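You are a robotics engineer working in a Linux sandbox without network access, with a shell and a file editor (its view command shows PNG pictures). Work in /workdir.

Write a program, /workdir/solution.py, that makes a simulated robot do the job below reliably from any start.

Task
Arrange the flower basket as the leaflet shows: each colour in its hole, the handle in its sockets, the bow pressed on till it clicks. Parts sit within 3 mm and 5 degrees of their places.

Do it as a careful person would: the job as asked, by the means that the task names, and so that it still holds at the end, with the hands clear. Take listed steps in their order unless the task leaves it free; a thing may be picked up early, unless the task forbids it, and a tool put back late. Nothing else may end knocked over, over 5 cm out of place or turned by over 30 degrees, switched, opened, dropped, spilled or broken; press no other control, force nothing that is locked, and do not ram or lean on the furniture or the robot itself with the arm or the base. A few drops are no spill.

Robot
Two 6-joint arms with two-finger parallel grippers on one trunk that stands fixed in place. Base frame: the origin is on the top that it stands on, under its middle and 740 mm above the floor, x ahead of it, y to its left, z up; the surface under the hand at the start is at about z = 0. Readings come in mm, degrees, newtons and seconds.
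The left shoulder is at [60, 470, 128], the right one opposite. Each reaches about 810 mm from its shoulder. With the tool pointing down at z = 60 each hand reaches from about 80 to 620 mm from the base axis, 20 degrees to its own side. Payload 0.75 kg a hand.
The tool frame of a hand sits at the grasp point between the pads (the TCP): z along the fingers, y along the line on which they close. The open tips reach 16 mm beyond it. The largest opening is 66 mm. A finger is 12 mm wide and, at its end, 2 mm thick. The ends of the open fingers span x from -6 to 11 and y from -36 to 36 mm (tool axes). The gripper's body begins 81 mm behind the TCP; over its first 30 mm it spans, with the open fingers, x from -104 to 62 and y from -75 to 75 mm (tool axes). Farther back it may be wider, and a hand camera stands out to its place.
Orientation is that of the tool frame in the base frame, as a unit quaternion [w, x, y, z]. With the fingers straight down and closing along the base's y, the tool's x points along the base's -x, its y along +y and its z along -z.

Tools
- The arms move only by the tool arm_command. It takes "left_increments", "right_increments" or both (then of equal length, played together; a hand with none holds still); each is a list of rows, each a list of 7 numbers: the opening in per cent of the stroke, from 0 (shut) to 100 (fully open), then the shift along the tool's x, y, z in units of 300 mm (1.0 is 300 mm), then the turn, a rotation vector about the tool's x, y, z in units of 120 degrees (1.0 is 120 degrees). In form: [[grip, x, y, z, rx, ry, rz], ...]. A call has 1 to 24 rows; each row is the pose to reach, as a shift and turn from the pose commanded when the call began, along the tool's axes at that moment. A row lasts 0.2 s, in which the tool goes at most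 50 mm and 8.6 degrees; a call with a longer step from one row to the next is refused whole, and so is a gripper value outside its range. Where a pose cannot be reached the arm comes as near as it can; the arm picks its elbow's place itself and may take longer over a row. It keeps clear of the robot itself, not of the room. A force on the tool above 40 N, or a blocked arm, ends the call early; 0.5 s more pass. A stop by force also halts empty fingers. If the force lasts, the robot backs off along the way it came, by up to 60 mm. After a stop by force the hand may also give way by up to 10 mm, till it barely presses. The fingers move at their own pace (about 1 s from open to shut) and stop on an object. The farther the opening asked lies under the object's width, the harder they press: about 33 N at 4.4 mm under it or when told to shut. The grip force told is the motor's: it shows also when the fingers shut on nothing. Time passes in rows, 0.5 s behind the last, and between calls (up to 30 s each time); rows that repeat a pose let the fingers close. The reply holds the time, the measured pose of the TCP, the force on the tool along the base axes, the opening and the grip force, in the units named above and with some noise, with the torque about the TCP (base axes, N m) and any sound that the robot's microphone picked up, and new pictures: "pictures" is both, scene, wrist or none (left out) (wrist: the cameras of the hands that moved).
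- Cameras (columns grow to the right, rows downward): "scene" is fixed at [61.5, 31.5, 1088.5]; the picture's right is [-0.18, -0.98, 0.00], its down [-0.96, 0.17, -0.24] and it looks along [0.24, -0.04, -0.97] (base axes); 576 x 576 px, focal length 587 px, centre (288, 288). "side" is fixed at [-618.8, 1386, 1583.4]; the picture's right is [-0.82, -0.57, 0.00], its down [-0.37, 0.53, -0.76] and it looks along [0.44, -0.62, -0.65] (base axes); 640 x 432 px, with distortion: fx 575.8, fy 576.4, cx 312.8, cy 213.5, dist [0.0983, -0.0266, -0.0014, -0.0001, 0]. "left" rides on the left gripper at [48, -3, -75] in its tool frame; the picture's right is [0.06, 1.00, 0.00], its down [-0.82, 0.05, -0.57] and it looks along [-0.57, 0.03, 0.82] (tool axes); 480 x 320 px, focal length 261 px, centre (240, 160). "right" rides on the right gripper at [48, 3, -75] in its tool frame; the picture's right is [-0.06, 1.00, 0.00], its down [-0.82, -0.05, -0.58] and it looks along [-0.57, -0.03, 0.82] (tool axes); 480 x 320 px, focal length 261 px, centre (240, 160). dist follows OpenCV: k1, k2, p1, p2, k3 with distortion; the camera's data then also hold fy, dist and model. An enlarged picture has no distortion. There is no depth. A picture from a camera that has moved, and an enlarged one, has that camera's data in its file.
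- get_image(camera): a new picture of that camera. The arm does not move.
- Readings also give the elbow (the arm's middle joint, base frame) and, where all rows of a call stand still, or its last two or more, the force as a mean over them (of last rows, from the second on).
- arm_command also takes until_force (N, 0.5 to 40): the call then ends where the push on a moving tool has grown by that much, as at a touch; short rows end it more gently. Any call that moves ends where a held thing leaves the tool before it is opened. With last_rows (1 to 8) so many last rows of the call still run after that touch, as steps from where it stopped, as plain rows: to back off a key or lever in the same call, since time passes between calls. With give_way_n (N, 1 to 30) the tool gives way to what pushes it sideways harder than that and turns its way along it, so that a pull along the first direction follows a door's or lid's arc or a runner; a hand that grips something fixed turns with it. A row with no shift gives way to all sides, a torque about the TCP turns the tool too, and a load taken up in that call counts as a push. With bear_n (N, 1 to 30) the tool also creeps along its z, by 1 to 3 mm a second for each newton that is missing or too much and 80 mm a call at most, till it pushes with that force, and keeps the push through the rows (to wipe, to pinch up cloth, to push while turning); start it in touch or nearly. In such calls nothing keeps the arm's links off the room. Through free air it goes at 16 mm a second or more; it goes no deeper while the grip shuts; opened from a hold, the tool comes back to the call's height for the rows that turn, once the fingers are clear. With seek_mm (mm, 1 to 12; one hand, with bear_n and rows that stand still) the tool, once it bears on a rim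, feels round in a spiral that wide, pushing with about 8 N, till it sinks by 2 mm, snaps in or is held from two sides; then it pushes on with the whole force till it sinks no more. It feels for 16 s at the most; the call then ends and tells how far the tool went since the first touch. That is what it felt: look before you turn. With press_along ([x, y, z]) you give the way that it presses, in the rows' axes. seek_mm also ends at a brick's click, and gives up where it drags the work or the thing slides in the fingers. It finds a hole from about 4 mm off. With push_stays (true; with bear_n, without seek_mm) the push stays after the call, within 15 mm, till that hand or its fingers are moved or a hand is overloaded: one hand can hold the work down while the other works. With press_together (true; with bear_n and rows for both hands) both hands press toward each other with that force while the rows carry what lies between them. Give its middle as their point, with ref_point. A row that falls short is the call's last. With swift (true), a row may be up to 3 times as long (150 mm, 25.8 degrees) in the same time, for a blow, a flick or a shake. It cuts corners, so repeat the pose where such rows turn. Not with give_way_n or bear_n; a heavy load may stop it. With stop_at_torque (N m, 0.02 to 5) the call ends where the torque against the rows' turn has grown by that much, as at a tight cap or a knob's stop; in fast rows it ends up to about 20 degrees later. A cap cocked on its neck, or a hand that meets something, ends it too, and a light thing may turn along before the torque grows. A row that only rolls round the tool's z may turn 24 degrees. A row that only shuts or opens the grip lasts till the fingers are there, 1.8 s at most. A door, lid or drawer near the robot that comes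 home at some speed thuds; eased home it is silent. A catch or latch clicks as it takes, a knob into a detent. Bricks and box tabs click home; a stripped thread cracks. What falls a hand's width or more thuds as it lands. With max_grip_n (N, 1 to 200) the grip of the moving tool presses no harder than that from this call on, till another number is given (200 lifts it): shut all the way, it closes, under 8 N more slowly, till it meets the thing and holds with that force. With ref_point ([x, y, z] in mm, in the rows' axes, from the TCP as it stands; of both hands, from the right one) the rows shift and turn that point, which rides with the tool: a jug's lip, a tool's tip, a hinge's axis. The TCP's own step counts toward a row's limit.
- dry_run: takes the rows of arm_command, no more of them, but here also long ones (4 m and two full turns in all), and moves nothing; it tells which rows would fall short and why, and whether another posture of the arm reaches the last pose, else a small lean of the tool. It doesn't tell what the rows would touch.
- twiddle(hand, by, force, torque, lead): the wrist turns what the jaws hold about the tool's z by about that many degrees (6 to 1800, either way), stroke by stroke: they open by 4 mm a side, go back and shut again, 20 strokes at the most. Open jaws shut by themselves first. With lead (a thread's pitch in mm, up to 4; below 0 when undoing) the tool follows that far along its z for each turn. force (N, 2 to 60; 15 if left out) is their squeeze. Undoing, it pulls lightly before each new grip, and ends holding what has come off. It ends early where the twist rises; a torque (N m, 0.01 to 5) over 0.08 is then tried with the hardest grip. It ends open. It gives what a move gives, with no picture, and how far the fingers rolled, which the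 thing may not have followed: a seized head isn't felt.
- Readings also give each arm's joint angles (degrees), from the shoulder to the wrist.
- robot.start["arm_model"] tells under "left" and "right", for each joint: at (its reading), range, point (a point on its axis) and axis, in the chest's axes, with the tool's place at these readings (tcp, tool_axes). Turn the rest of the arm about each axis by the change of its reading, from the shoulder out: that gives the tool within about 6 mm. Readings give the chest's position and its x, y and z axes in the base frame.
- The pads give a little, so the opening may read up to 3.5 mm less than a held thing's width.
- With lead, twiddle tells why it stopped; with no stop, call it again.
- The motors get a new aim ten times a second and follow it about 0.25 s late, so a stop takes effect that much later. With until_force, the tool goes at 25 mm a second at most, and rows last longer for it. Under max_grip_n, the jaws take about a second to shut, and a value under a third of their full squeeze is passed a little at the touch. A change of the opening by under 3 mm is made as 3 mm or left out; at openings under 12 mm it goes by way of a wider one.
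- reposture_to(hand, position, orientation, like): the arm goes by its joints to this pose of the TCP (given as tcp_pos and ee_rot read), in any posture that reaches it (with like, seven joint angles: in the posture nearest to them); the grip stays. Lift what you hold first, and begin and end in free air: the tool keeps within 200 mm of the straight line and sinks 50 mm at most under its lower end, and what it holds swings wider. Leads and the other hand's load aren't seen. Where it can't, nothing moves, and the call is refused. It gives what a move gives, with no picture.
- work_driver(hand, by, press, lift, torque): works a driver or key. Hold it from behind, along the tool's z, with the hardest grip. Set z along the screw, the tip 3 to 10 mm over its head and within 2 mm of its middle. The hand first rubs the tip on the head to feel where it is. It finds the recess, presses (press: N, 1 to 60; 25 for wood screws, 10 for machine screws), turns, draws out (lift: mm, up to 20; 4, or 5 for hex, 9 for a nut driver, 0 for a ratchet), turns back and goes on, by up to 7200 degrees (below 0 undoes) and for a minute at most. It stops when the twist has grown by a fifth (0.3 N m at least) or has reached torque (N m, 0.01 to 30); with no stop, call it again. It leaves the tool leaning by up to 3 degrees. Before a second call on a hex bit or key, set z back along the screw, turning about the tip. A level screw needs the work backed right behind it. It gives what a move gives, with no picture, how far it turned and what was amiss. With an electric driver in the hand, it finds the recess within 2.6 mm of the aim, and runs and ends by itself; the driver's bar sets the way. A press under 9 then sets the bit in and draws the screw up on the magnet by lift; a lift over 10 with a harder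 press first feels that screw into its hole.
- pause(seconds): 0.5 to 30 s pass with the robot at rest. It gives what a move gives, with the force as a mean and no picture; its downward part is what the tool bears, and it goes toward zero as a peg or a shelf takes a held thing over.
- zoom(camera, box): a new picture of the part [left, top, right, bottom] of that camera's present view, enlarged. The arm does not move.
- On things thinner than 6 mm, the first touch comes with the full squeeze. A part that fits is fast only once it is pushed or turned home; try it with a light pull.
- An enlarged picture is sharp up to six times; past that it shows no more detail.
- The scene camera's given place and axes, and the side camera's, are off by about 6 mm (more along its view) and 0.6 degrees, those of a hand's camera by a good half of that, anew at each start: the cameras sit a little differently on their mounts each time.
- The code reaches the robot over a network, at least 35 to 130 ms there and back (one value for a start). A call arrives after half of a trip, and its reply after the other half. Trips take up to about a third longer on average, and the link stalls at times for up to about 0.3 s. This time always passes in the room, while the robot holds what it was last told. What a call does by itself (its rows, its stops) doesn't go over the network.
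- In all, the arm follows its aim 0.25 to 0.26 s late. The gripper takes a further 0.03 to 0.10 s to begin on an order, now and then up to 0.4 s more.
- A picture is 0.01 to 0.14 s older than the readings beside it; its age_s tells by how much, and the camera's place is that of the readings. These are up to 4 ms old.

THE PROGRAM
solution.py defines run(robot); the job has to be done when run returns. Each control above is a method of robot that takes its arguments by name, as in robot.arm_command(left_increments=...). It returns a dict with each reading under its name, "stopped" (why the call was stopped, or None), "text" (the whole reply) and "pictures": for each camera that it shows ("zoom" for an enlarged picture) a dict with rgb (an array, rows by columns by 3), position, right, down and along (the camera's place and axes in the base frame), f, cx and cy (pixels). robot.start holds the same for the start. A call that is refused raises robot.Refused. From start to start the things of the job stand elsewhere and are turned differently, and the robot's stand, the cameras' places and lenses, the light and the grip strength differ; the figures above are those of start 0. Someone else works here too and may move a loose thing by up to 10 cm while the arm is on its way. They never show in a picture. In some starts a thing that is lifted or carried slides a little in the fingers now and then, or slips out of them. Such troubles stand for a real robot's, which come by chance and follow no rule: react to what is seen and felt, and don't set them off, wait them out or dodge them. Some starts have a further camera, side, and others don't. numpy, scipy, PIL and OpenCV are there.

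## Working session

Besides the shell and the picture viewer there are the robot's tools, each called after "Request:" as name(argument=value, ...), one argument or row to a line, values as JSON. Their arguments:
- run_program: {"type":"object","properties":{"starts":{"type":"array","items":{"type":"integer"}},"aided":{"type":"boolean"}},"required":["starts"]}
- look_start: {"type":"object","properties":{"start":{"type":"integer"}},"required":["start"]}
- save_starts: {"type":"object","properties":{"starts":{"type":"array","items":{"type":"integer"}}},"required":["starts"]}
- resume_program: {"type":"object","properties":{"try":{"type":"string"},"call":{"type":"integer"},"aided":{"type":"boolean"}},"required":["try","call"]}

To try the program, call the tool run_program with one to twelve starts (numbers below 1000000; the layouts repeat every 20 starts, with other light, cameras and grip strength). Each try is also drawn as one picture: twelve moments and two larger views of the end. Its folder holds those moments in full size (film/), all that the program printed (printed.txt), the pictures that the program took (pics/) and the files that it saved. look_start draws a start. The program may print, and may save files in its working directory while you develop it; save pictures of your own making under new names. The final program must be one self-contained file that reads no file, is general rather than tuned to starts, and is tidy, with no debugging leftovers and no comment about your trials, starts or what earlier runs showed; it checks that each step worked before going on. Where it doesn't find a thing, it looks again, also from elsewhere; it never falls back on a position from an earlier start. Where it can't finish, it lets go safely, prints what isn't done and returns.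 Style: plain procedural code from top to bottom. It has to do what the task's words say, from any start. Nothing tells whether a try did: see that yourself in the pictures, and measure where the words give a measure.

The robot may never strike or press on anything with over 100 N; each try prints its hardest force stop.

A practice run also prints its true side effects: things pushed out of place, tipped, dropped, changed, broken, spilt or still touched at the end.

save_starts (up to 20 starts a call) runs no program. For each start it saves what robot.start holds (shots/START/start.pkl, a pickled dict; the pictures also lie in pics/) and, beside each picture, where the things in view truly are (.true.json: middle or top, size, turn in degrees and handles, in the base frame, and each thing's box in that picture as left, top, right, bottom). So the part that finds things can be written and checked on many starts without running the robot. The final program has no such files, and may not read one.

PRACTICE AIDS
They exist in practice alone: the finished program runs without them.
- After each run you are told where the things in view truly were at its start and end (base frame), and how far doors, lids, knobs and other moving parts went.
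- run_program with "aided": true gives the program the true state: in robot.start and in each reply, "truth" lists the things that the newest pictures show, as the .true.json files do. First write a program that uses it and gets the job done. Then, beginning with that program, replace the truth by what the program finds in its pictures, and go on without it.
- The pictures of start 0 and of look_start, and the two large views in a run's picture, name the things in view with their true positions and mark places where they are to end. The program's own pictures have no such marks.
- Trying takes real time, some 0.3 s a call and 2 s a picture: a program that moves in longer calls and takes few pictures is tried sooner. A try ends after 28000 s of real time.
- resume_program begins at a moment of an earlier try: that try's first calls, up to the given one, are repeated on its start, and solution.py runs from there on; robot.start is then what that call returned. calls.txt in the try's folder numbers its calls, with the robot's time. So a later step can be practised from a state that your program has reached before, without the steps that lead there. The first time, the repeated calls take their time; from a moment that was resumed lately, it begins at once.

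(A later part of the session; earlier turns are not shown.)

Request:
run_program(
  starts=[61,62,63,64,65,66,67,68,69],
)

```text
start 61: the program ran to its end; ended at 1201 s after 977 calls; force stops 0; side effects: none; picture: runs/035_start61/film.png
truly, at the start (base frame, mm): stem block middle [302.0, 318.0, 24.0], turned 151.0 degrees; red bud bunch middle [477.0, 331.0, 13.0], turned 87.0 degrees; yellow bud bunch middle [386.0, -316.0, 14.0], turned -11.0 degrees; blue bud bunch middle [444.0, -362.0, 14.0], turned -75.0 degrees; pink bud bunch middle [463.0, 191.0, 14.0], turned 137.0 degrees; white bud bunch middle [421.0, 225.0, 61.0], turned -90.0 degrees; purple bud bunch middle [421.0, -270.0, 61.0], turned -90.0 degrees; green bud bunch middle [419.0, 334.0, 61.0], turned -90.0 degrees; orange bud bunch middle [421.0, -160.0, 61.0], turned -90.0 degrees; basket handle middle [310.0, -245.0, 97.0], turned -90.0 degrees; ribbon bow middle [251.0, -274.0, 14.0], turned 46.0 degrees; cane flower basket middle [345.0, 5.0, 32.0], turned -90.0 degrees; grey parts board middle [345.0, 5.0, 19.0], turned -90.0 degrees; basket leaflet middle [622.0, 24.0, 133.0], turned -88.0 degrees
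truly, at the end (base frame, mm): stem block middle [345.0, 5.0, 46.0], turned 90.0 degrees; red bud bunch middle [329.0, 54.0, 73.0], turned 144.0 degrees; yellow bud bunch middle [329.0, 22.0, 73.0], turned -170.0 degrees; blue bud bunch middle [330.0, -10.0, 73.0], turned -143.0 degrees; pink bud bunch middle [329.0, -42.0, 73.0], turned 8.0 degrees; white bud bunch middle [360.0, 52.0, 87.0], turned -134.0 degrees; purple bud bunch middle [361.0, 20.0, 87.0], turned 13.0 degrees; green bud bunch middle [362.0, -10.0, 87.0], turned 151.0 degrees; orange bud bunch middle [360.0, -42.0, 87.0], turned -31.0 degrees; basket handle middle [345.0, 5.0, 113.0], turned -90.0 degrees; ribbon bow middle [345.0, 5.0, 198.0], turned -89.0 degrees
The basket is arranged.

start 62: the program ran to its end; ended at 1124 s after 909 calls; force stops 0; side effects: none; picture: runs/035_start62/film.png
truly, at the start (base frame, mm): stem block middle [236.0, 267.0, 24.0], turned -79.0 degrees; red bud bunch middle [426.0, 270.0, 14.0], turned 144.0 degrees; yellow bud bunch middle [409.0, -386.0, 12.0], turned -133.0 degrees; blue bud bunch middle [425.0, -241.0, 16.0], turned 131.0 degrees; pink bud bunch middle [421.0, -35.0, 14.0], turned -144.0 degrees; white bud bunch middle [371.0, 225.0, 61.0], turned -90.0 degrees; purple bud bunch middle [371.0, -270.0, 61.0], turned -90.0 degrees; green bud bunch middle [369.0, 334.0, 61.0], turned -90.0 degrees; orange bud bunch middle [371.0, -160.0, 61.0], turned -90.0 degrees; basket handle middle [260.0, -245.0, 97.0], turned -90.0 degrees; ribbon bow middle [58.0, -174.0, 8.0], turned 161.0 degrees; cane flower basket middle [295.0, 5.0, 32.0], turned -90.0 degrees; grey parts board middle [295.0, 5.0, 19.0], turned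 -90.0 degrees; basket leaflet middle [581.0, 38.0, 133.0], turned -91.0 degrees
truly, at the end (base frame, mm): stem block middle [295.0, 5.0, 46.0], turned -90.0 degrees; red bud bunch middle [279.0, 53.0, 73.0], turned 75.0 degrees; yellow bud bunch middle [280.0, 21.0, 73.0], turned -178.0 degrees; blue bud bunch middle [279.0, -11.0, 73.0], turned -176.0 degrees; pink bud bunch middle [279.0, -44.0, 73.0], turned -146.0 degrees; white bud bunch middle [311.0, 52.0, 87.0], turned -93.0 degrees; purple bud bunch middle [311.0, 20.0, 87.0], turned -22.0 degrees; green bud bunch middle [311.0, -13.0, 87.0], turned 145.0 degrees; orange bud bunch middle [309.0, -44.0, 87.0], turned -25.0 degrees; basket handle middle [295.0, 5.0, 113.0], turned -90.0 degrees; ribbon bow middle [295.0, 5.0, 198.0], turned -90.0 degrees
The basket is arranged.

start 63: the program ran to its end; ended at 1335 s after 1017 calls; force stops 0; side effects: none; picture: runs/035_start63/film.png
truly, at the start (base frame, mm): stem block middle [292.0, 291.0, 24.0], turned 4.0 degrees; red bud bunch middle [499.0, 228.0, 12.0], turned -118.0 degrees; yellow bud bunch middle [345.0, -400.0, 12.0], turned 148.0 degrees; blue bud bunch middle [345.0, -328.0, 14.0], turned -179.0 degrees; pink bud bunch middle [435.0, 118.0, 14.0], turned -105.0 degrees; white bud bunch middle [421.0, 225.0, 61.0], turned -90.0 degrees; purple bud bunch middle [421.0, -270.0, 61.0], turned -90.0 degrees; green bud bunch middle [419.0, 334.0, 61.0], turned -90.0 degrees; orange bud bunch middle [421.0, -160.0, 61.0], turned -90.0 degrees; basket handle middle [310.0, -245.0, 97.0], turned -90.0 degrees; ribbon bow middle [260.0, -204.0, 14.0], turned -163.0 degrees; cane flower basket middle [345.0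, 5.0, 32.0], turned -90.0 degrees; grey parts board middle [345.0, 5.0, 19.0], turned -90.0 degrees; basket leaflet middle [614.0, -103.0, 133.0], turned -89.0 degrees
truly, at the end (base frame, mm): stem block middle [345.0, 6.0, 46.0], turned -90.0 degrees; red bud bunch middle [329.0, 54.0, 73.0], turned -45.0 degrees; yellow bud bunch middle [329.0, 21.0, 73.0], turned -124.0 degrees; blue bud bunch middle [329.0, -10.0, 73.0], turned -155.0 degrees; pink bud bunch middle [330.0, -42.0, 73.0], turned -26.0 degrees; white bud bunch middle [360.0, 54.0, 87.0], turned -112.0 degrees; purple bud bunch middle [362.0, 23.0, 87.0], turned 15.0 degrees; green bud bunch middle [362.0, -9.0, 87.0], turned 155.0 degrees; orange bud bunch middle [360.0, -43.0, 87.0], turned -75.0 degrees; basket handle middle [345.0, 5.0, 113.0], turned -90.0 degrees; ribbon bow middle [345.0, 5.0, 198.0], turned -89.0 degrees
The basket is arranged.

start 64: the program ran to its end; ended at 2065 s after 1518 calls; force stops 0; side effects: none; picture: runs/035_start64/film.png
truly, at the start (base frame, mm): stem block middle [277.0, 338.0, 24.0], turned 161.0 degrees; red bud bunch middle [319.0, 237.0, 14.0], turned -79.0 degrees; yellow bud bunch middle [360.0, -291.0, 14.0], turned -29.0 degrees; blue bud bunch middle [364.0, -362.0, 14.0], turned 39.0 degrees; pink bud bunch middle [432.0, -60.0, 14.0], turned 27.0 degrees; white bud bunch middle [421.0, 225.0, 61.0], turned -90.0 degrees; purple bud bunch middle [421.0, -270.0, 61.0], turned -90.0 degrees; green bud bunch middle [419.0, 334.0, 61.0], turned -90.0 degrees; orange bud bunch middle [421.0, -160.0, 61.0], turned -90.0 degrees; basket handle middle [310.0, -245.0, 97.0], turned -90.0 degrees; ribbon bow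 middle [225.0, -227.0, 14.0], turned 148.0 degrees; cane flower basket middle [345.0, 5.0, 32.0], turned -90.0 degrees; grey parts board middle [345.0, 5.0, 19.0], turned -90.0 degrees; basket leaflet middle [620.0, -12.0, 133.0], turned -90.0 degrees
truly, at the end (base frame, mm): stem block middle [345.0, 5.0, 46.0], turned 90.0 degrees; red bud bunch middle [329.0, 53.0, 73.0], turned 80.0 degrees; yellow bud bunch middle [329.0, 21.0, 73.0], turned 16.0 degrees; blue bud bunch middle [329.0, -10.0, 73.0], turned -155.0 degrees; pink bud bunch middle [329.0, -42.0, 73.0], turned -174.0 degrees; white bud bunch middle [361.0, 52.0, 87.0], turned -132.0 degrees; purple bud bunch middle [361.0, 22.0, 87.0], turned -65.0 degrees; green bud bunch middle [361.0, -10.0, 87.0], turned -171.0 degrees; orange bud bunch middle [360.0, -41.0, 87.0], turned -18.0 degrees; basket handle middle [345.0, 5.0, 113.0], turned 90.0 degrees; ribbon bow middle [345.0, 5.0, 198.0], turned 90.0 degrees
Trying again: the handle slipped out of the fingers
Trying again: the fingers missed the handle
Trying again: the handle has shifted in the fingers
Trying again: the handle is not where it was
The basket is arranged.

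start 65: the program ran to its end; ended at 1271 s after 1010 calls; force stops 0; side effects: none; picture: runs/035_start65/film.png
truly, at the start (base frame, mm): stem block middle [276.0, 278.0, 24.0], turned 142.0 degrees; red bud bunch middle [452.0, 404.0, 12.0], turned -18.0 degrees; yellow bud bunch middle [357.0, -305.0, 14.0], turned 119.0 degrees; blue bud bunch middle [497.0, -357.0, 12.0], turned -44.0 degrees; pink bud bunch middle [459.0, 116.0, 14.0], turned -51.0 degrees; white bud bunch middle [421.0, 225.0, 61.0], turned -90.0 degrees; purple bud bunch middle [421.0, -270.0, 61.0], turned -90.0 degrees; green bud bunch middle [419.0, 334.0, 61.0], turned -90.0 degrees; orange bud bunch middle [421.0, -160.0, 61.0], turned -90.0 degrees; basket handle middle [310.0, -245.0, 97.0], turned -90.0 degrees; ribbon bow middle [97.0, -146.0, 8.0], turned -106.0 degrees; cane flower basket middle [345.0, 5.0, 32.0], turned -90.0 degrees; grey parts board middle [345.0, 5.0, 19.0], turned -90.0 degrees; basket leaflet middle [620.0, 10.0, 133.0], turned -93.0 degrees
truly, at the end (base frame, mm): stem block middle [345.0, 6.0, 46.0], turned 90.0 degrees; red bud bunch middle [328.0, 54.0, 73.0], turned -34.0 degrees; yellow bud bunch middle [329.0, 21.0, 73.0], turned -157.0 degrees; blue bud bunch middle [330.0, -11.0, 73.0], turned 175.0 degrees; pink bud bunch middle [329.0, -43.0, 73.0], turned 174.0 degrees; white bud bunch middle [362.0, 53.0, 87.0], turned -141.0 degrees; purple bud bunch middle [361.0, 23.0, 87.0], turned -75.0 degrees; green bud bunch middle [360.0, -12.0, 87.0], turned 156.0 degrees; orange bud bunch middle [360.0, -41.0, 87.0], turned -12.0 degrees; basket handle middle [345.0, 5.0, 113.0], turned -90.0 degrees; ribbon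 bow middle [345.0, 5.0, 198.0], turned 91.0 degrees
The basket is arranged.

start 66: the program ran to its end; ended at 1215 s after 945 calls; force stops 0; side effects: none; picture: runs/035_start66/film.png
truly, at the start (base frame, mm): stem block middle [307.0, 267.0, 24.0], turned 20.0 degrees; red bud bunch middle [481.0, 186.0, 14.0], turned 34.0 degrees; yellow bud bunch middle [484.0, -322.0, 11.0], turned 90.0 degrees; blue bud bunch middle [387.0, -446.0, 12.0], turned 131.0 degrees; pink bud bunch middle [450.0, 80.0, 14.0], turned -78.0 degrees; white bud bunch middle [421.0, 175.0, 61.0], turned -90.0 degrees; purple bud bunch middle [421.0, -320.0, 61.0], turned -90.0 degrees; green bud bunch middle [419.0, 284.0, 61.0], turned -90.0 degrees; orange bud bunch middle [421.0, -210.0, 61.0], turned -90.0 degrees; basket handle middle [310.0, -295.0, 97.0], turned -90.0 degrees; ribbon bow middle [180.0, -267.0, 10.0], turned -110.0 degrees; cane flower basket middle [345.0, -45.0, 32.0], turned -90.0 degrees; grey parts board middle [345.0, -45.0, 19.0], turned -90.0 degrees; basket leaflet middle [630.0, -45.0, 133.0], turned -90.0 degrees
truly, at the end (base frame, mm): stem block middle [345.0, -45.0, 46.0], turned -91.0 degrees; red bud bunch middle [330.0, 3.0, 73.0], turned 95.0 degrees; yellow bud bunch middle [329.0, -28.0, 73.0], turned -174.0 degrees; blue bud bunch middle [329.0, -61.0, 73.0], turned -155.0 degrees; pink bud bunch middle [329.0, -92.0, 73.0], turned 173.0 degrees; white bud bunch middle [363.0, 3.0, 87.0], turned -134.0 degrees; purple bud bunch middle [363.0, -28.0, 87.0], turned -31.0 degrees; green bud bunch middle [361.0, -60.0, 87.0], turned 147.0 degrees; orange bud bunch middle [361.0, -94.0, 87.0], turned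 -25.0 degrees; basket handle middle [345.0, -45.0, 113.0], turned -90.0 degrees; ribbon bow middle [345.0, -45.0, 198.0], turned -90.0 degrees
The basket is arranged.

start 67: the program ran to its end; ended at 1233 s after 976 calls; force stops 0; side effects: none; picture: runs/035_start67/film.png
truly, at the start (base frame, mm): stem block middle [277.0, 265.0, 24.0], turned 103.0 degrees; red bud bunch middle [383.0, 261.0, 14.0], turned -174.0 degrees; yellow bud bunch middle [464.0, -382.0, 14.0], turned -94.0 degrees; blue bud bunch middle [389.0, -375.0, 13.0], turned -150.0 degrees; pink bud bunch middle [382.0, -101.0, 16.0], turned -96.0 degrees; white bud bunch middle [421.0, 225.0, 61.0], turned -90.0 degrees; purple bud bunch middle [421.0, -270.0, 61.0], turned -90.0 degrees; green bud bunch middle [419.0, 334.0, 61.0], turned -90.0 degrees; orange bud bunch middle [421.0, -160.0, 61.0], turned -90.0 degrees; basket handle middle [310.0, -245.0, 97.0], turned -90.0 degrees; ribbon bow middle [151.0, -243.0, 8.0], turned -116.0 degrees; cane flower basket middle [345.0, 5.0, 32.0], turned -90.0 degrees; grey parts board middle [345.0, 5.0, 19.0], turned -90.0 degrees; basket leaflet middle [630.0, 5.0, 133.0], turned -90.0 degrees
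truly, at the end (base frame, mm): stem block middle [345.0, 5.0, 46.0], turned 90.0 degrees; red bud bunch middle [329.0, 53.0, 73.0], turned -4.0 degrees; yellow bud bunch middle [329.0, 21.0, 73.0], turned -156.0 degrees; blue bud bunch middle [329.0, -11.0, 73.0], turned 175.0 degrees; pink bud bunch middle [328.0, -43.0, 73.0], turned -25.0 degrees; white bud bunch middle [361.0, 55.0, 87.0], turned -135.0 degrees; purple bud bunch middle [360.0, 21.0, 87.0], turned -7.0 degrees; green bud bunch middle [361.0, -10.0, 87.0], turned 150.0 degrees; orange bud bunch middle [360.0, -41.0, 87.0], turned -6.0 degrees; basket handle middle [345.0, 5.0, 113.0], turned -90.0 degrees; ribbon bow middle [345.0, 5.0, 198.0], turned 91.0 degrees
The basket is arranged.

start 68: the program ran to its end; ended at 1080 s after 883 calls; force stops 0; side effects: none; picture: runs/035_start68/film.png
truly, at the start (base frame, mm): stem block middle [319.0, 329.0, 24.0], turned -176.0 degrees; red bud bunch middle [477.0, 397.0, 12.0], turned -20.0 degrees; yellow bud bunch middle [492.0, -324.0, 12.0], turned -28.0 degrees; blue bud bunch middle [549.0, -266.0, 8.0], turned -26.0 degrees; pink bud bunch middle [501.0, 113.0, 12.0], turned -78.0 degrees; white bud bunch middle [421.0, 225.0, 61.0], turned -90.0 degrees; purple bud bunch middle [421.0, -270.0, 61.0], turned -90.0 degrees; green bud bunch middle [419.0, 334.0, 61.0], turned -90.0 degrees; orange bud bunch middle [421.0, -160.0, 61.0], turned -90.0 degrees; basket handle middle [310.0, -245.0, 97.0], turned -90.0 degrees; ribbon bow middle [202.0, -229.0, 14.0], turned 177.0 degrees; cane flower basket middle [345.0, 5.0, 32.0], turned -90.0 degrees; grey parts board middle [345.0, 5.0, 19.0], turned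 -90.0 degrees; basket leaflet middle [630.0, 5.0, 133.0], turned -90.0 degrees
truly, at the end (base frame, mm): stem block middle [344.0, 5.0, 46.0], turned 90.0 degrees; red bud bunch middle [329.0, 53.0, 73.0], turned 104.0 degrees; yellow bud bunch middle [327.0, 22.0, 73.0], turned 176.0 degrees; blue bud bunch middle [329.0, -10.0, 73.0], turned -176.0 degrees; pink bud bunch middle [329.0, -43.0, 73.0], turned -25.0 degrees; white bud bunch middle [359.0, 54.0, 87.0], turned -29.0 degrees; purple bud bunch middle [360.0, 20.0, 87.0], turned -11.0 degrees; green bud bunch middle [360.0, -12.0, 87.0], turned 164.0 degrees; orange bud bunch middle [361.0, -44.0, 87.0], turned -26.0 degrees; basket handle middle [345.0, 5.0, 113.0], turned -90.0 degrees; ribbon bow middle [345.0, 5.0, 198.0], turned 91.0 degrees
The basket is arranged.

start 69: the program ran to its end; ended at 1298 s after 1017 calls; force stops 0; side effects: none; picture: runs/035_start69/film.png
truly, at the start (base frame, mm): stem block middle [299.0, 301.0, 24.0], turned -101.0 degrees; red bud bunch middle [483.0, 331.0, 11.0], turned 102.0 degrees; yellow bud bunch middle [502.0, -218.0, 12.0], turned -139.0 degrees; blue bud bunch middle [367.0, -283.0, 14.0], turned -60.0 degrees; pink bud bunch middle [471.0, 59.0, 14.0], turned -23.0 degrees; white bud bunch middle [421.0, 225.0, 61.0], turned -90.0 degrees; purple bud bunch middle [421.0, -270.0, 61.0], turned -90.0 degrees; green bud bunch middle [419.0, 334.0, 61.0], turned -90.0 degrees; orange bud bunch middle [421.0, -160.0, 61.0], turned -90.0 degrees; basket handle middle [310.0, -245.0, 97.0], turned -90.0 degrees; ribbon bow middle [248.0, -234.0, 14.0], turned 101.0 degrees; cane flower basket middle [345.0, 5.0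, 32.0], turned -90.0 degrees; grey parts board middle [345.0, 5.0, 19.0], turned -90.0 degrees; basket leaflet middle [629.0, -10.0, 133.0], turned -91.0 degrees
truly, at the end (base frame, mm): stem block middle [345.0, 5.0, 46.0], turned -90.0 degrees; red bud bunch middle [329.0, 53.0, 73.0], turned 38.0 degrees; yellow bud bunch middle [329.0, 21.0, 73.0], turned -154.0 degrees; blue bud bunch middle [330.0, -10.0, 73.0], turned -15.0 degrees; pink bud bunch middle [330.0, -44.0, 73.0], turned -158.0 degrees; white bud bunch middle [360.0, 54.0, 87.0], turned -141.0 degrees; purple bud bunch middle [361.0, 23.0, 87.0], turned -66.0 degrees; green bud bunch middle [363.0, -10.0, 87.0], turned 156.0 degrees; orange bud bunch middle [361.0, -43.0, 87.0], turned -128.0 degrees; basket handle middle [345.0, 6.0, 113.0], turned -90.0 degrees; ribbon bow middle [345.0, 6.0, 198.0], turned -89.0 degrees
The basket is arranged.
```

```bash
cd /workdir; md5sum solution.py; ls runs/035_start64 runs/035_start64/film; cat runs/035_start64/printed.txt; grep -c . runs/035_start64/calls.txt; grep -n -i "pause\|thud\|snap" runs/035_start64/calls.txt | head; for s in 61 62 63 65 66 67 68 69; do echo $s $(cat runs/035_start$s/printed.txt); done
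```

```text
493e084a3c9efb62e6491e1157bfb9e5  solution.py
runs/035_start64:
calls.txt
film
film.png
pics
printed.txt
solution.py

runs/035_start64/film:
00_0s.png
01_47s.png
02_125s.png
03_184s.png
04_287s.png
05_479s.png
06_741s.png
07_963s.png
08_1191s.png
09_1393s.png
10_1725s.png
11_2065s.png
Trying again: the handle slipped out of the fingers
Trying again: the fingers missed the handle
Trying again: the handle has shifted in the fingers
Trying again: the handle is not where it was
The basket is arranged.
1518
61 The basket is arranged.
62 The basket is arranged.
63 The basket is arranged.
65 The basket is arranged.
66 The basket is arranged.
67 The basket is arranged.
68 The basket is arranged.
69 The basket is arranged.
```

View /workdir/runs/035_start64/film.png

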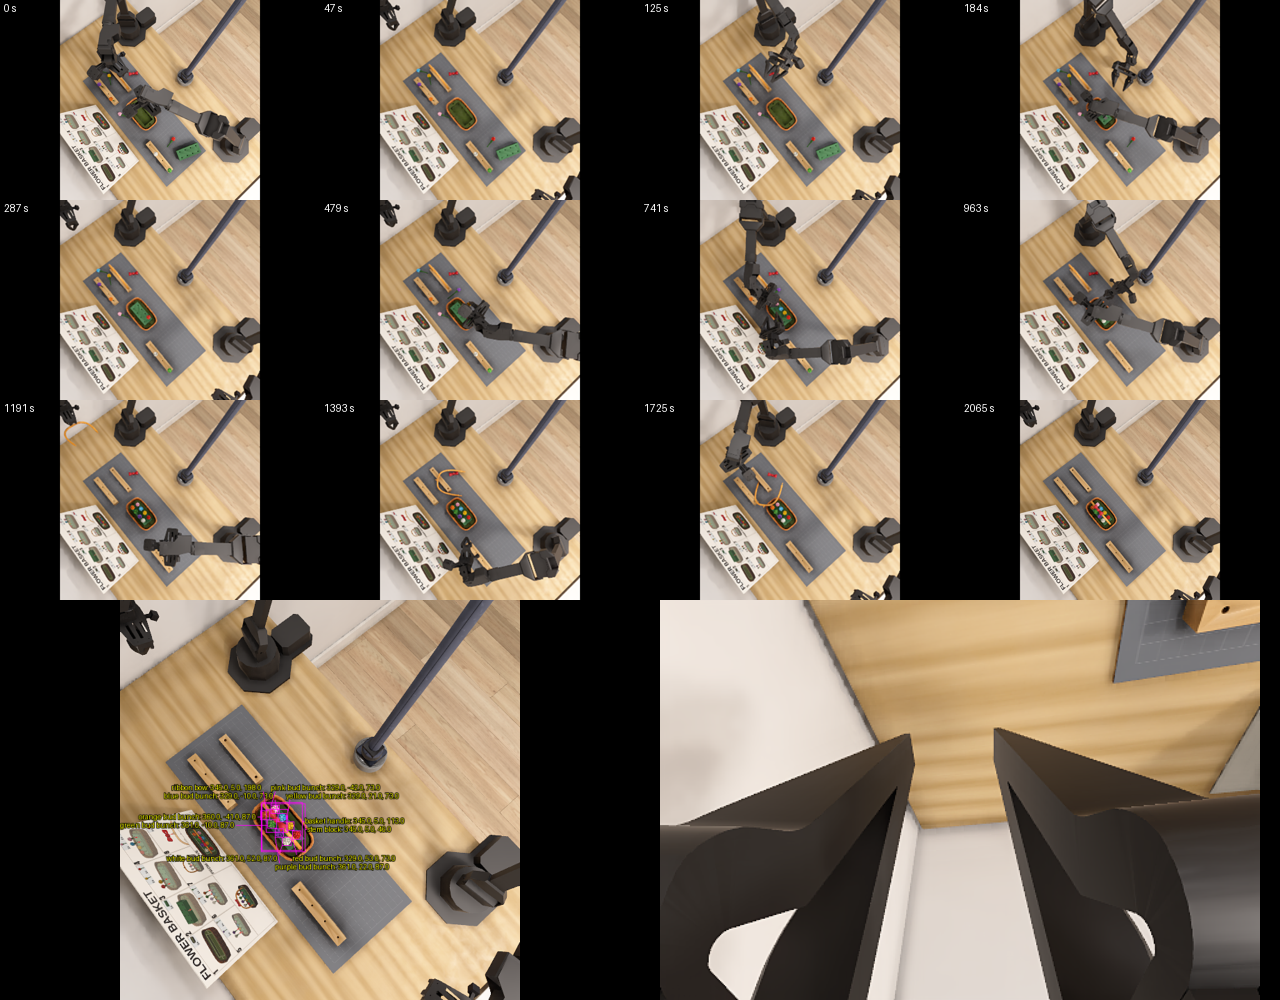

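```bash
cd /workdir && rm -rf runs/*/pics && df -h . | tail -1 && free -m | head -2
```

```text
/dev/vda        252G   28G   54G  35% /
               total        used        free      shared  buff/cache   available
Mem:            3984         384        3583          13         263        3599
```

Request:
run_program(
  starts=[70,71,72,73,74,75,76,77,78],
)

```text
start 70: the program ran to its end; ended at 1247 s after 1047 calls; force stops 0; side effects: none; picture: runs/036_start70/film.png
truly, at the start (base frame, mm): stem block middle [290.0, 251.0, 24.0], turned 111.0 degrees; red bud bunch middle [371.0, 298.0, 14.0], turned 178.0 degrees; yellow bud bunch middle [488.0, -219.0, 12.0], turned -102.0 degrees; blue bud bunch middle [435.0, -394.0, 12.0], turned -144.0 degrees; pink bud bunch middle [379.0, 187.0, 14.0], turned -11.0 degrees; white bud bunch middle [421.0, 225.0, 61.0], turned -90.0 degrees; purple bud bunch middle [421.0, -270.0, 61.0], turned -90.0 degrees; green bud bunch middle [419.0, 334.0, 61.0], turned -90.0 degrees; orange bud bunch middle [421.0, -160.0, 61.0], turned -90.0 degrees; basket handle middle [310.0, -245.0, 97.0], turned -90.0 degrees; ribbon bow middle [199.0, -237.0, 14.0], turned -162.0 degrees; cane flower basket middle [345.0, 5.0, 32.0], turned -90.0 degrees; grey parts board middle [345.0, 5.0, 19.0], turned -90.0 degrees; basket leaflet middle [630.0, 5.0, 133.0], turned -90.0 degrees
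truly, at the end (base frame, mm): stem block middle [345.0, 5.0, 46.0], turned 90.0 degrees; red bud bunch middle [330.0, 53.0, 73.0], turned -36.0 degrees; yellow bud bunch middle [330.0, 21.0, 73.0], turned 176.0 degrees; blue bud bunch middle [329.0, -11.0, 73.0], turned 176.0 degrees; pink bud bunch middle [330.0, -43.0, 73.0], turned 175.0 degrees; white bud bunch middle [362.0, 55.0, 87.0], turned -162.0 degrees; purple bud bunch middle [360.0, 21.0, 87.0], turned 3.0 degrees; green bud bunch middle [360.0, -11.0, 87.0], turned 149.0 degrees; orange bud bunch middle [362.0, -41.0, 87.0], turned -10.0 degrees; basket handle middle [345.0, 5.0, 113.0], turned -90.0 degrees; ribbon bow middle [345.0, 5.0, 198.0], turned 91.0 degrees
The basket is arranged.

start 71: the program ran to its end; ended at 1204 s after 963 calls; force stops 0; side effects: none; picture: runs/036_start71/film.png
truly, at the start (base frame, mm): stem block middle [296.0, 286.0, 24.0], turned 38.0 degrees; red bud bunch middle [471.0, 315.0, 16.0], turned 65.0 degrees; yellow bud bunch middle [457.0, -321.0, 14.0], turned -15.0 degrees; blue bud bunch middle [486.0, -240.0, 11.0], turned 63.0 degrees; pink bud bunch middle [497.0, 28.0, 12.0], turned -156.0 degrees; white bud bunch middle [421.0, 225.0, 61.0], turned -90.0 degrees; purple bud bunch middle [421.0, -270.0, 61.0], turned -90.0 degrees; green bud bunch middle [419.0, 334.0, 61.0], turned -90.0 degrees; orange bud bunch middle [421.0, -160.0, 61.0], turned -90.0 degrees; basket handle middle [310.0, -245.0, 97.0], turned -90.0 degrees; ribbon bow middle [227.0, -282.0, 14.0], turned 158.0 degrees; folded teal t-shirt middle [240.0, 920.0, 31.0], turned -89.0 degrees; cane flower basket middle [345.0, 5.0, 32.0], turned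 -90.0 degrees; folded teal t-shirt middle [250.0, 924.0, 10.0], turned -91.0 degrees; grey parts board middle [345.0, 5.0, 19.0], turned -90.0 degrees
truly, at the end (base frame, mm): stem block middle [345.0, 6.0, 46.0], turned -90.0 degrees; red bud bunch middle [330.0, 53.0, 73.0], turned 95.0 degrees; yellow bud bunch middle [330.0, 21.0, 73.0], turned 176.0 degrees; blue bud bunch middle [330.0, -10.0, 73.0], turned 176.0 degrees; pink bud bunch middle [329.0, -42.0, 73.0], turned 113.0 degrees; white bud bunch middle [362.0, 52.0, 87.0], turned -85.0 degrees; purple bud bunch middle [360.0, 21.0, 87.0], turned -94.0 degrees; green bud bunch middle [360.0, -10.0, 87.0], turned 175.0 degrees; orange bud bunch middle [361.0, -42.0, 87.0], turned -12.0 degrees; basket handle middle [344.0, 5.0, 113.0], turned -90.0 degrees; ribbon bow middle [344.0, 5.0, 198.0], turned 90.0 degrees
The basket is arranged.

start 72: the program ran to its end; ended at 1177 s after 991 calls; force stops 0; side effects: none; picture: runs/036_start72/film.png
truly, at the start (base frame, mm): stem block middle [262.0, 320.0, 24.0], turned -170.0 degrees; red bud bunch middle [229.0, 139.0, 14.0], turned 9.0 degrees; yellow bud bunch middle [342.0, -370.0, 14.0], turned 90.0 degrees; blue bud bunch middle [308.0, -280.0, 14.0], turned 20.0 degrees; pink bud bunch middle [450.0, 55.0, 12.0], turned -28.0 degrees; white bud bunch middle [371.0, 225.0, 61.0], turned -90.0 degrees; purple bud bunch middle [371.0, -270.0, 61.0], turned -90.0 degrees; green bud bunch middle [369.0, 334.0, 61.0], turned -90.0 degrees; orange bud bunch middle [371.0, -160.0, 61.0], turned -90.0 degrees; basket handle middle [260.0, -245.0, 97.0], turned -90.0 degrees; ribbon bow middle [107.0, -168.0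, 8.0], turned 56.0 degrees; cane flower basket middle [295.0, 5.0, 32.0], turned -90.0 degrees; grey parts board middle [295.0, 5.0, 19.0], turned -90.0 degrees; basket leaflet middle [580.0, 5.0, 133.0], turned -90.0 degrees
truly, at the end (base frame, mm): stem block middle [296.0, 5.0, 46.0], turned 90.0 degrees; red bud bunch middle [280.0, 53.0, 73.0], turned -14.0 degrees; yellow bud bunch middle [279.0, 21.0, 73.0], turned -175.0 degrees; blue bud bunch middle [279.0, -10.0, 73.0], turned -175.0 degrees; pink bud bunch middle [280.0, -43.0, 73.0], turned -160.0 degrees; white bud bunch middle [310.0, 54.0, 87.0], turned 167.0 degrees; purple bud bunch middle [313.0, 20.0, 87.0], turned -82.0 degrees; green bud bunch middle [310.0, -10.0, 87.0], turned 134.0 degrees; orange bud bunch middle [310.0, -42.0, 87.0], turned 24.0 degrees; basket handle middle [295.0, 5.0, 113.0], turned -90.0 degrees; ribbon bow middle [295.0, 5.0, 198.0], turned -89.0 degrees
The basket is arranged.

start 73: the program ran to its end; ended at 1185 s after 959 calls; force stops 0; side effects: none; picture: runs/036_start73/film.png
truly, at the start (base frame, mm): stem block middle [282.0, 334.0, 24.0], turned -122.0 degrees; red bud bunch middle [302.0, 179.0, 14.0], turned 161.0 degrees; yellow bud bunch middle [459.0, -398.0, 10.0], turned 24.0 degrees; blue bud bunch middle [298.0, -369.0, 14.0], turned 92.0 degrees; pink bud bunch middle [483.0, 53.0, 11.0], turned 99.0 degrees; white bud bunch middle [421.0, 225.0, 61.0], turned -90.0 degrees; purple bud bunch middle [421.0, -270.0, 61.0], turned -90.0 degrees; green bud bunch middle [419.0, 334.0, 61.0], turned -90.0 degrees; orange bud bunch middle [421.0, -160.0, 61.0], turned -90.0 degrees; basket handle middle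 [310.0, -245.0, 97.0], turned -90.0 degrees; ribbon bow middle [234.0, -278.0, 14.0], turned 110.0 degrees; cane flower basket middle [345.0, 5.0, 32.0], turned -90.0 degrees; grey parts board middle [345.0, 5.0, 19.0], turned -90.0 degrees; basket leaflet middle [630.0, 5.0, 133.0], turned -90.0 degrees
truly, at the end (base frame, mm): stem block middle [346.0, 5.0, 46.0], turned 90.0 degrees; red bud bunch middle [329.0, 53.0, 73.0], turned 77.0 degrees; yellow bud bunch middle [330.0, 21.0, 73.0], turned -117.0 degrees; blue bud bunch middle [329.0, -11.0, 73.0], turned -166.0 degrees; pink bud bunch middle [329.0, -42.0, 73.0], turned 175.0 degrees; white bud bunch middle [362.0, 53.0, 87.0], turned -114.0 degrees; purple bud bunch middle [361.0, 20.0, 87.0], turned -120.0 degrees; green bud bunch middle [360.0, -11.0, 87.0], turned -65.0 degrees; orange bud bunch middle [361.0, -42.0, 87.0], turned 7.0 degrees; basket handle middle [345.0, 5.0, 113.0], turned -90.0 degrees; ribbon bow middle [345.0, 5.0, 198.0], turned -89.0 degrees
The basket is arranged.

start 74: the program ran to its end; ended at 1203 s after 956 calls; force stops 0; side effects: none; picture: runs/036_start74/film.png
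truly, at the start (base frame, mm): stem block middle [300.0, 312.0, 24.0], turned -131.0 degrees; red bud bunch middle [401.0, 393.0, 11.0], turned 177.0 degrees; yellow bud bunch middle [340.0, -354.0, 14.0], turned -81.0 degrees; blue bud bunch middle [499.0, -259.0, 10.0], turned 145.0 degrees; pink bud bunch middle [435.0, 121.0, 14.0], turned -96.0 degrees; white bud bunch middle [421.0, 225.0, 61.0], turned -90.0 degrees; purple bud bunch middle [421.0, -270.0, 61.0], turned -90.0 degrees; green bud bunch middle [419.0, 334.0, 61.0], turned -90.0 degrees; orange bud bunch middle [421.0, -160.0, 61.0], turned -90.0 degrees; basket handle middle [310.0, -245.0, 97.0], turned -90.0 degrees; ribbon bow middle [241.0, -222.0, 14.0], turned -156.0 degrees; cane flower basket middle [345.0, 5.0, 32.0], turned -90.0 degrees; folded teal t-shirt middle [240.0, 920.0, 31.0], turned -89.0 degrees; grey parts board middle [345.0, 5.0, 19.0], turned -90.0 degrees; folded teal t-shirt middle [250.0, 924.0, 10.0], turned -91.0 degrees; basket leaflet middle [608.0, 18.0, 133.0], turned -90.0 degrees
truly, at the end (base frame, mm): stem block middle [345.0, 5.0, 46.0], turned 90.0 degrees; red bud bunch middle [328.0, 53.0, 73.0], turned 75.0 degrees; yellow bud bunch middle [329.0, 21.0, 73.0], turned -146.0 degrees; blue bud bunch middle [330.0, -11.0, 73.0], turned -95.0 degrees; pink bud bunch middle [329.0, -43.0, 73.0], turned 104.0 degrees; white bud bunch middle [360.0, 54.0, 87.0], turned -160.0 degrees; purple bud bunch middle [360.0, 20.0, 87.0], turned -78.0 degrees; green bud bunch middle [360.0, -12.0, 87.0], turned 154.0 degrees; orange bud bunch middle [361.0, -41.0, 87.0], turned -20.0 degrees; basket handle middle [345.0, 5.0, 113.0], turned -90.0 degrees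; ribbon bow middle [345.0, 5.0, 198.0], turned 90.0 degrees
The basket is arranged.

start 75: the program ran to its end; ended at 1278 s after 1056 calls; force stops 0; side effects: none; picture: runs/036_start75/film.png
truly, at the start (base frame, mm): stem block middle [317.0, 351.0, 24.0], turned 36.0 degrees; red bud bunch middle [305.0, 221.0, 14.0], turned 134.0 degrees; yellow bud bunch middle [440.0, -273.0, 40.0], turned 148.0 degrees; blue bud bunch middle [392.0, -365.0, 14.0], turned -160.0 degrees; pink bud bunch middle [417.0, 25.0, 39.0], turned -74.0 degrees; white bud bunch middle [421.0, 225.0, 61.0], turned -90.0 degrees; purple bud bunch middle [419.0, -269.0, 61.0], turned -90.0 degrees; green bud bunch middle [419.0, 334.0, 61.0], turned -90.0 degrees; orange bud bunch middle [421.0, -160.0, 61.0], turned -90.0 degrees; basket handle middle [310.0, -245.0, 97.0], turned -90.0 degrees; ribbon bow middle [185.0, -183.0, 11.0], turned 63.0 degrees; cane flower basket middle [345.0, 5.0, 32.0], turned -90.0 degrees; grey parts board middle [345.0, 5.0, 19.0], turned -90.0 degrees; basket leaflet middle [630.0, 5.0, 133.0], turned -90.0 degrees
truly, at the end (base frame, mm): stem block middle [345.0, 5.0, 46.0], turned -90.0 degrees; red bud bunch middle [329.0, 54.0, 73.0], turned 75.0 degrees; yellow bud bunch middle [329.0, 22.0, 73.0], turned 115.0 degrees; blue bud bunch middle [329.0, -12.0, 73.0], turned -175.0 degrees; pink bud bunch middle [329.0, -43.0, 73.0], turned -165.0 degrees; white bud bunch middle [361.0, 55.0, 87.0], turned -139.0 degrees; purple bud bunch middle [360.0, 21.0, 87.0], turned -75.0 degrees; green bud bunch middle [360.0, -10.0, 87.0], turned 145.0 degrees; orange bud bunch middle [361.0, -44.0, 87.0], turned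 43.0 degrees; basket handle middle [345.0, 6.0, 113.0], turned -90.0 degrees; ribbon bow middle [345.0, 6.0, 198.0], turned -89.0 degrees
The basket is arranged.

start 76: the program ran to its end; ended at 1136 s after 960 calls; force stops 0; side effects: none; picture: runs/036_start76/film.png
truly, at the start (base frame, mm): stem block middle [278.0, 133.0, 24.0], turned 98.0 degrees; red bud bunch middle [303.0, 316.0, 14.0], turned -64.0 degrees; yellow bud bunch middle [454.0, -425.0, 13.0], turned 145.0 degrees; blue bud bunch middle [464.0, -307.0, 14.0], turned 153.0 degrees; pink bud bunch middle [334.0, -175.0, 14.0], turned -87.0 degrees; white bud bunch middle [421.0, 175.0, 61.0], turned -90.0 degrees; purple bud bunch middle [421.0, -320.0, 61.0], turned -90.0 degrees; green bud bunch middle [419.0, 284.0, 61.0], turned -90.0 degrees; orange bud bunch middle [421.0, -210.0, 61.0], turned -90.0 degrees; basket handle middle [310.0, -295.0, 97.0], turned -90.0 degrees; ribbon bow middle [237.0, -321.0, 14.0], turned 149.0 degrees
truly, at the end (base frame, mm): stem block middle [345.0, -44.0, 46.0], turned -90.0 degrees; red bud bunch middle [329.0, 3.0, 73.0], turned -21.0 degrees; yellow bud bunch middle [330.0, -29.0, 73.0], turned -146.0 degrees; blue bud bunch middle [329.0, -60.0, 73.0], turned -146.0 degrees; pink bud bunch middle [329.0, -92.0, 73.0], turned -146.0 degrees; white bud bunch middle [361.0, 5.0, 87.0], turned -157.0 degrees; purple bud bunch middle [360.0, -28.0, 87.0], turned -46.0 degrees; green bud bunch middle [361.0, -59.0, 87.0], turned 150.0 degrees; orange bud bunch middle [362.0, -92.0, 87.0], turned -33.0 degrees; basket handle middle [345.0, -45.0, 113.0], turned -90.0 degrees; ribbon bow middle [345.0, -45.0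, 198.0], turned 90.0 degrees
The basket is arranged.

start 77: the program ran to its end; ended at 1111 s after 924 calls; force stops 0; side effects: none; picture: runs/036_start77/film.png
truly, at the start (base frame, mm): stem block middle [285.0, 348.0, 24.0], turned -176.0 degrees; red bud bunch middle [299.0, 182.0, 14.0], turned -68.0 degrees; yellow bud bunch middle [465.0, -369.0, 14.0], turned -169.0 degrees; blue bud bunch middle [401.0, -403.0, 12.0], turned -151.0 degrees; pink bud bunch middle [492.0, 150.0, 11.0], turned 75.0 degrees; white bud bunch middle [421.0, 225.0, 61.0], turned -90.0 degrees; purple bud bunch middle [421.0, -270.0, 61.0], turned -90.0 degrees; green bud bunch middle [419.0, 334.0, 61.0], turned -90.0 degrees; orange bud bunch middle [421.0, -160.0, 61.0], turned -90.0 degrees; basket handle middle [310.0, -245.0, 97.0], turned -90.0 degrees; ribbon bow middle [243.0, -265.0, 14.0], turned 54.0 degrees; cane flower basket middle [345.0, 5.0, 32.0], turned -90.0 degrees; grey parts board middle [345.0, 5.0, 19.0], turned -90.0 degrees; basket leaflet middle [630.0, 5.0, 133.0], turned -90.0 degrees
truly, at the end (base frame, mm): stem block middle [345.0, 6.0, 46.0], turned 90.0 degrees; red bud bunch middle [329.0, 53.0, 73.0], turned 88.0 degrees; yellow bud bunch middle [328.0, 22.0, 73.0], turned -146.0 degrees; blue bud bunch middle [330.0, -11.0, 73.0], turned 176.0 degrees; pink bud bunch middle [329.0, -42.0, 73.0], turned -46.0 degrees; white bud bunch middle [361.0, 55.0, 87.0], turned -155.0 degrees; purple bud bunch middle [362.0, 20.0, 87.0], turned -116.0 degrees; green bud bunch middle [360.0, -10.0, 87.0], turned 146.0 degrees; orange bud bunch middle [361.0, -42.0, 87.0], turned -30.0 degrees; basket handle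 middle [345.0, 5.0, 113.0], turned -90.0 degrees; ribbon bow middle [345.0, 5.0, 198.0], turned -89.0 degrees
The basket is arranged.

start 78: the program ran to its end; ended at 1194 s after 925 calls; force stops 0; side effects: none; picture: runs/036_start78/film.png
truly, at the start (base frame, mm): stem block middle [280.0, 300.0, 24.0], turned 164.0 degrees; red bud bunch middle [472.0, 322.0, 14.0], turned -139.0 degrees; yellow bud bunch middle [470.0, -366.0, 14.0], turned -15.0 degrees; blue bud bunch middle [457.0, -215.0, 14.0], turned 7.0 degrees; pink bud bunch middle [412.0, 132.0, 14.0], turned 94.0 degrees; white bud bunch middle [421.0, 225.0, 61.0], turned -90.0 degrees; purple bud bunch middle [421.0, -270.0, 61.0], turned -90.0 degrees; green bud bunch middle [419.0, 334.0, 61.0], turned -90.0 degrees; orange bud bunch middle [421.0, -160.0, 61.0], turned -90.0 degrees; basket handle middle [310.0, -245.0, 97.0], turned -90.0 degrees; ribbon bow middle [136.0, -177.0, 8.0], turned -20.0 degrees; cane flower basket middle [345.0, 5.0, 32.0], turned -90.0 degrees; grey parts board middle [345.0, 5.0, 19.0], turned -90.0 degrees; basket leaflet middle [618.0, 49.0, 133.0], turned -91.0 degrees
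truly, at the end (base frame, mm): stem block middle [344.0, 5.0, 46.0], turned 90.0 degrees; red bud bunch middle [328.0, 53.0, 73.0], turned 76.0 degrees; yellow bud bunch middle [329.0, 21.0, 73.0], turned 178.0 degrees; blue bud bunch middle [328.0, -12.0, 73.0], turned -175.0 degrees; pink bud bunch middle [329.0, -44.0, 73.0], turned -145.0 degrees; white bud bunch middle [361.0, 54.0, 87.0], turned -61.0 degrees; purple bud bunch middle [362.0, 21.0, 87.0], turned 3.0 degrees; green bud bunch middle [359.0, -11.0, 87.0], turned -65.0 degrees; orange bud bunch middle [359.0, -44.0, 87.0], turned -36.0 degrees; basket handle middle [345.0, 5.0, 113.0], turned -90.0 degrees; ribbon bow middle [345.0, 5.0, 198.0], turned 91.0 degrees
The basket is arranged.
```

```bash
cd /workdir; rm -rf runs/*/pics; md5sum solution.py runs/036_start78/solution.py runs/035_start61/solution.py; echo ---; grep -n "#" solution.py | grep -v "# -----" | cut -c1-170; echo ---; grep -n -i -E "start [0-9]|\btr(y|ies|ial)\b.*(show|earlier)|debug|truth|pickle|\bopen\(|import " solution.py | cut -c1-140; grep -n "print(" solution.py | cut -c1-140; tail -3 runs/036_start78/calls.txt
```

```text
493e084a3c9efb62e6491e1157bfb9e5  solution.py
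493e084a3c9efb62e6491e1157bfb9e5  runs/036_start78/solution.py
493e084a3c9efb62e6491e1157bfb9e5  runs/035_start61/solution.py
---
96:# Errors of an arm: joint zeros, camera place and turn, base place and turn, sag under weight.
375:# The holes of the stem block as the leaflet fills them: the near row from the left, then the far row.
507:# A finger's section at each depth: z, least and most x, inner and outer face from the opening.
986:# Tool poses of the left hand, high above all things: x, y, z, heading and lean.
1038:# Each colour as a direction in the plane of tints, its spread in degrees and its least strength.
---
6:import itertools
8:import cv2
9:import numpy as np
10:from scipy.sparse.csgraph import dijkstra
11:from scipy.spatial import ConvexHull
12:from scipy.spatial.transform import Rotation
2209:            print('Trying again:', trouble)
2231:        print('While withdrawing:', trouble)
2258:        print('Stopped:', trouble)
2260:    print('Not done: ' + ', '.join(undone()) if undone() else 'The basket is arranged.')
923 1194.0 s zoom
924 1194.1 s zoom
925 1194.2 s zoom
```

View /workdir/runs/036_start78/film.png

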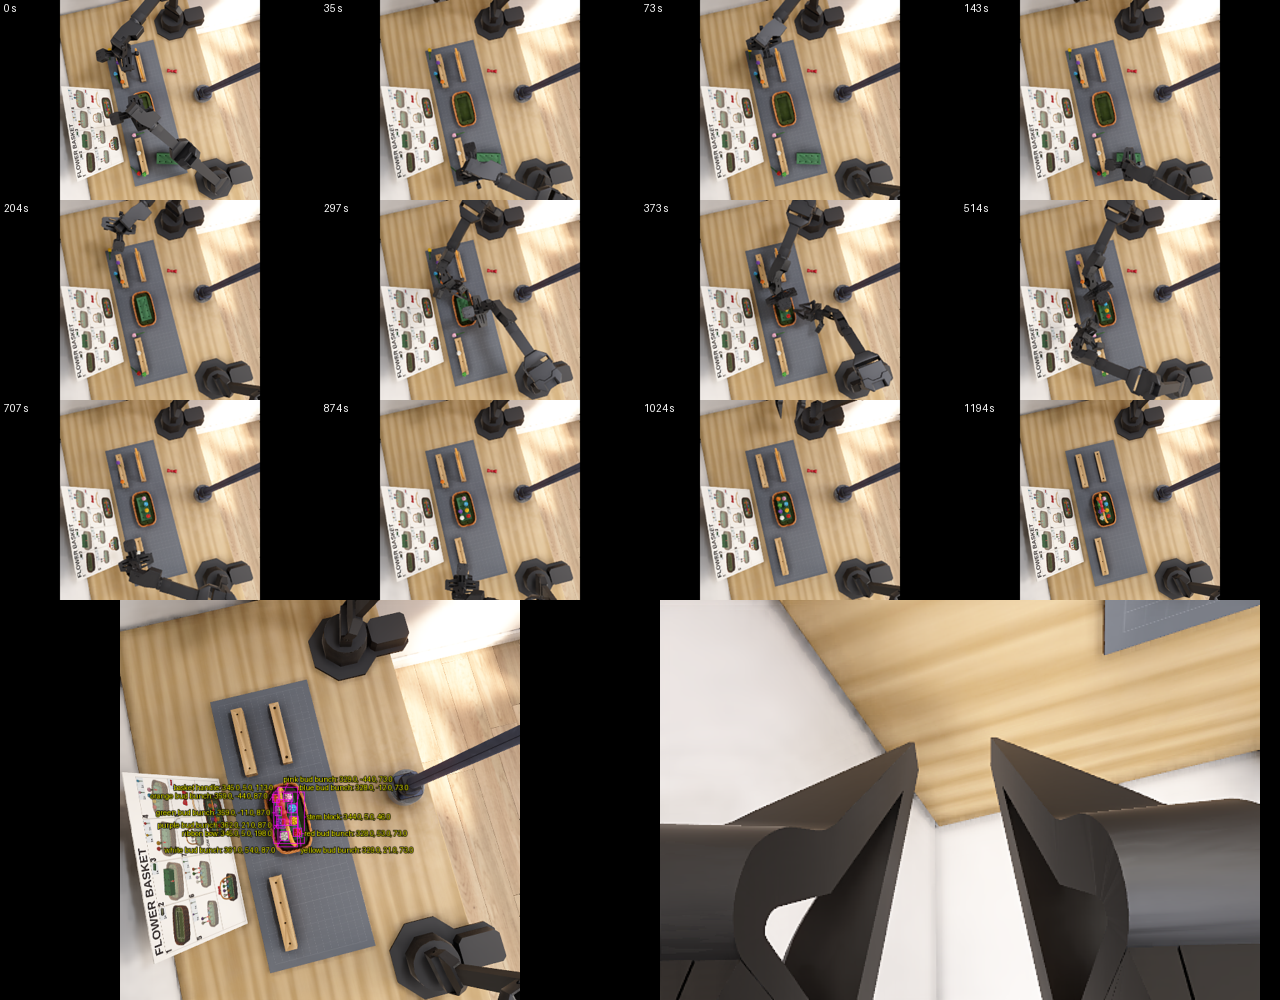

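```bash
cd /workdir && cmp solution.py bak/solution_035.py && cat > solution.py <<'EOF'
def run(robot):
    for thing in robot.get_image(camera='scene')['truth']:
        print(thing['name'], thing['centre'], 'tilt', thing.get('tilt'))
EOF
```

```text
(no output)
```

Request:
resume_program(
  try="036_start78",
  call=925,
  aided=true,
)

```text
start 78: the program ran to its end; ended at 1194 s after 1 calls; force stops 0; side effects: none; picture: runs/037_start78/film.png
truly, at the start (base frame, mm): stem block middle [280.0, 300.0, 24.0], turned 164.0 degrees; red bud bunch middle [472.0, 322.0, 14.0], turned -139.0 degrees; yellow bud bunch middle [470.0, -366.0, 14.0], turned -15.0 degrees; blue bud bunch middle [457.0, -215.0, 14.0], turned 7.0 degrees; pink bud bunch middle [412.0, 132.0, 14.0], turned 94.0 degrees; white bud bunch middle [421.0, 225.0, 61.0], turned -90.0 degrees; purple bud bunch middle [421.0, -270.0, 61.0], turned -90.0 degrees; green bud bunch middle [419.0, 334.0, 61.0], turned -90.0 degrees; orange bud bunch middle [421.0, -160.0, 61.0], turned -90.0 degrees; basket handle middle [310.0, -245.0, 97.0], turned -90.0 degrees; ribbon bow middle [136.0, -177.0, 8.0], turned -20.0 degrees; cane flower basket middle [345.0, 5.0, 32.0], turned -90.0 degrees; grey parts board middle [345.0, 5.0, 19.0], turned -90.0 degrees; basket leaflet middle [618.0, 49.0, 133.0], turned -91.0 degrees
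truly, at the end (base frame, mm): stem block middle [344.0, 5.0, 46.0], turned 90.0 degrees; red bud bunch middle [328.0, 53.0, 73.0], turned 76.0 degrees; yellow bud bunch middle [329.0, 21.0, 73.0], turned 178.0 degrees; blue bud bunch middle [328.0, -12.0, 73.0], turned -175.0 degrees; pink bud bunch middle [329.0, -44.0, 73.0], turned -145.0 degrees; white bud bunch middle [361.0, 54.0, 87.0], turned -61.0 degrees; purple bud bunch middle [362.0, 21.0, 87.0], turned 3.0 degrees; green bud bunch middle [359.0, -11.0, 87.0], turned -65.0 degrees; orange bud bunch middle [359.0, -44.0, 87.0], turned -36.0 degrees; basket handle middle [345.0, 5.0, 113.0], turned -90.0 degrees; ribbon bow middle [345.0, 5.0, 198.0], turned 91.0 degrees
stem block [344.0, 5.0, 46.0] tilt 0
red bud bunch [328.0, 53.0, 73.0] tilt 0
yellow bud bunch [329.0, 21.0, 73.0] tilt 2
blue bud bunch [328.0, -12.0, 73.0] tilt 3
pink bud bunch [329.0, -44.0, 73.0] tilt 2
white bud bunch [361.0, 54.0, 87.0] tilt 2
purple bud bunch [362.0, 21.0, 87.0] tilt 2
green bud bunch [359.0, -11.0, 87.0] tilt 2
orange bud bunch [359.0, -44.0, 87.0] tilt 2
basket handle [345.0, 5.0, 113.0] tilt 0
ribbon bow [345.0, 5.0, 198.0] tilt 0
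```

```bash
cd /workdir && cp bak/solution_035.py solution.py && md5sum solution.py runs/036_start78/solution.py && python3 -c "import solution; print(callable(solution.run))" && tail -16 solution.py
```

```text
493e084a3c9efb62e6491e1157bfb9e5  solution.py
493e084a3c9efb62e6491e1157bfb9e5  runs/036_start78/solution.py
True

def run(robot):
    start_arms(robot)
    try:
        clear_the_view()
        calibrate_scene()
        pictures = []
        for arm in ARMS:
            pictures += calibrate_arm(arm)
            sweep(arm, [park_joints(arm)])
        look_round(pictures)
        arrange()
    except (Trouble, robot.Refused) as trouble:
        print('Stopped:', trouble)
        withdraw()
    print('Not done: ' + ', '.join(undone()) if undone() else 'The basket is arranged.')
```

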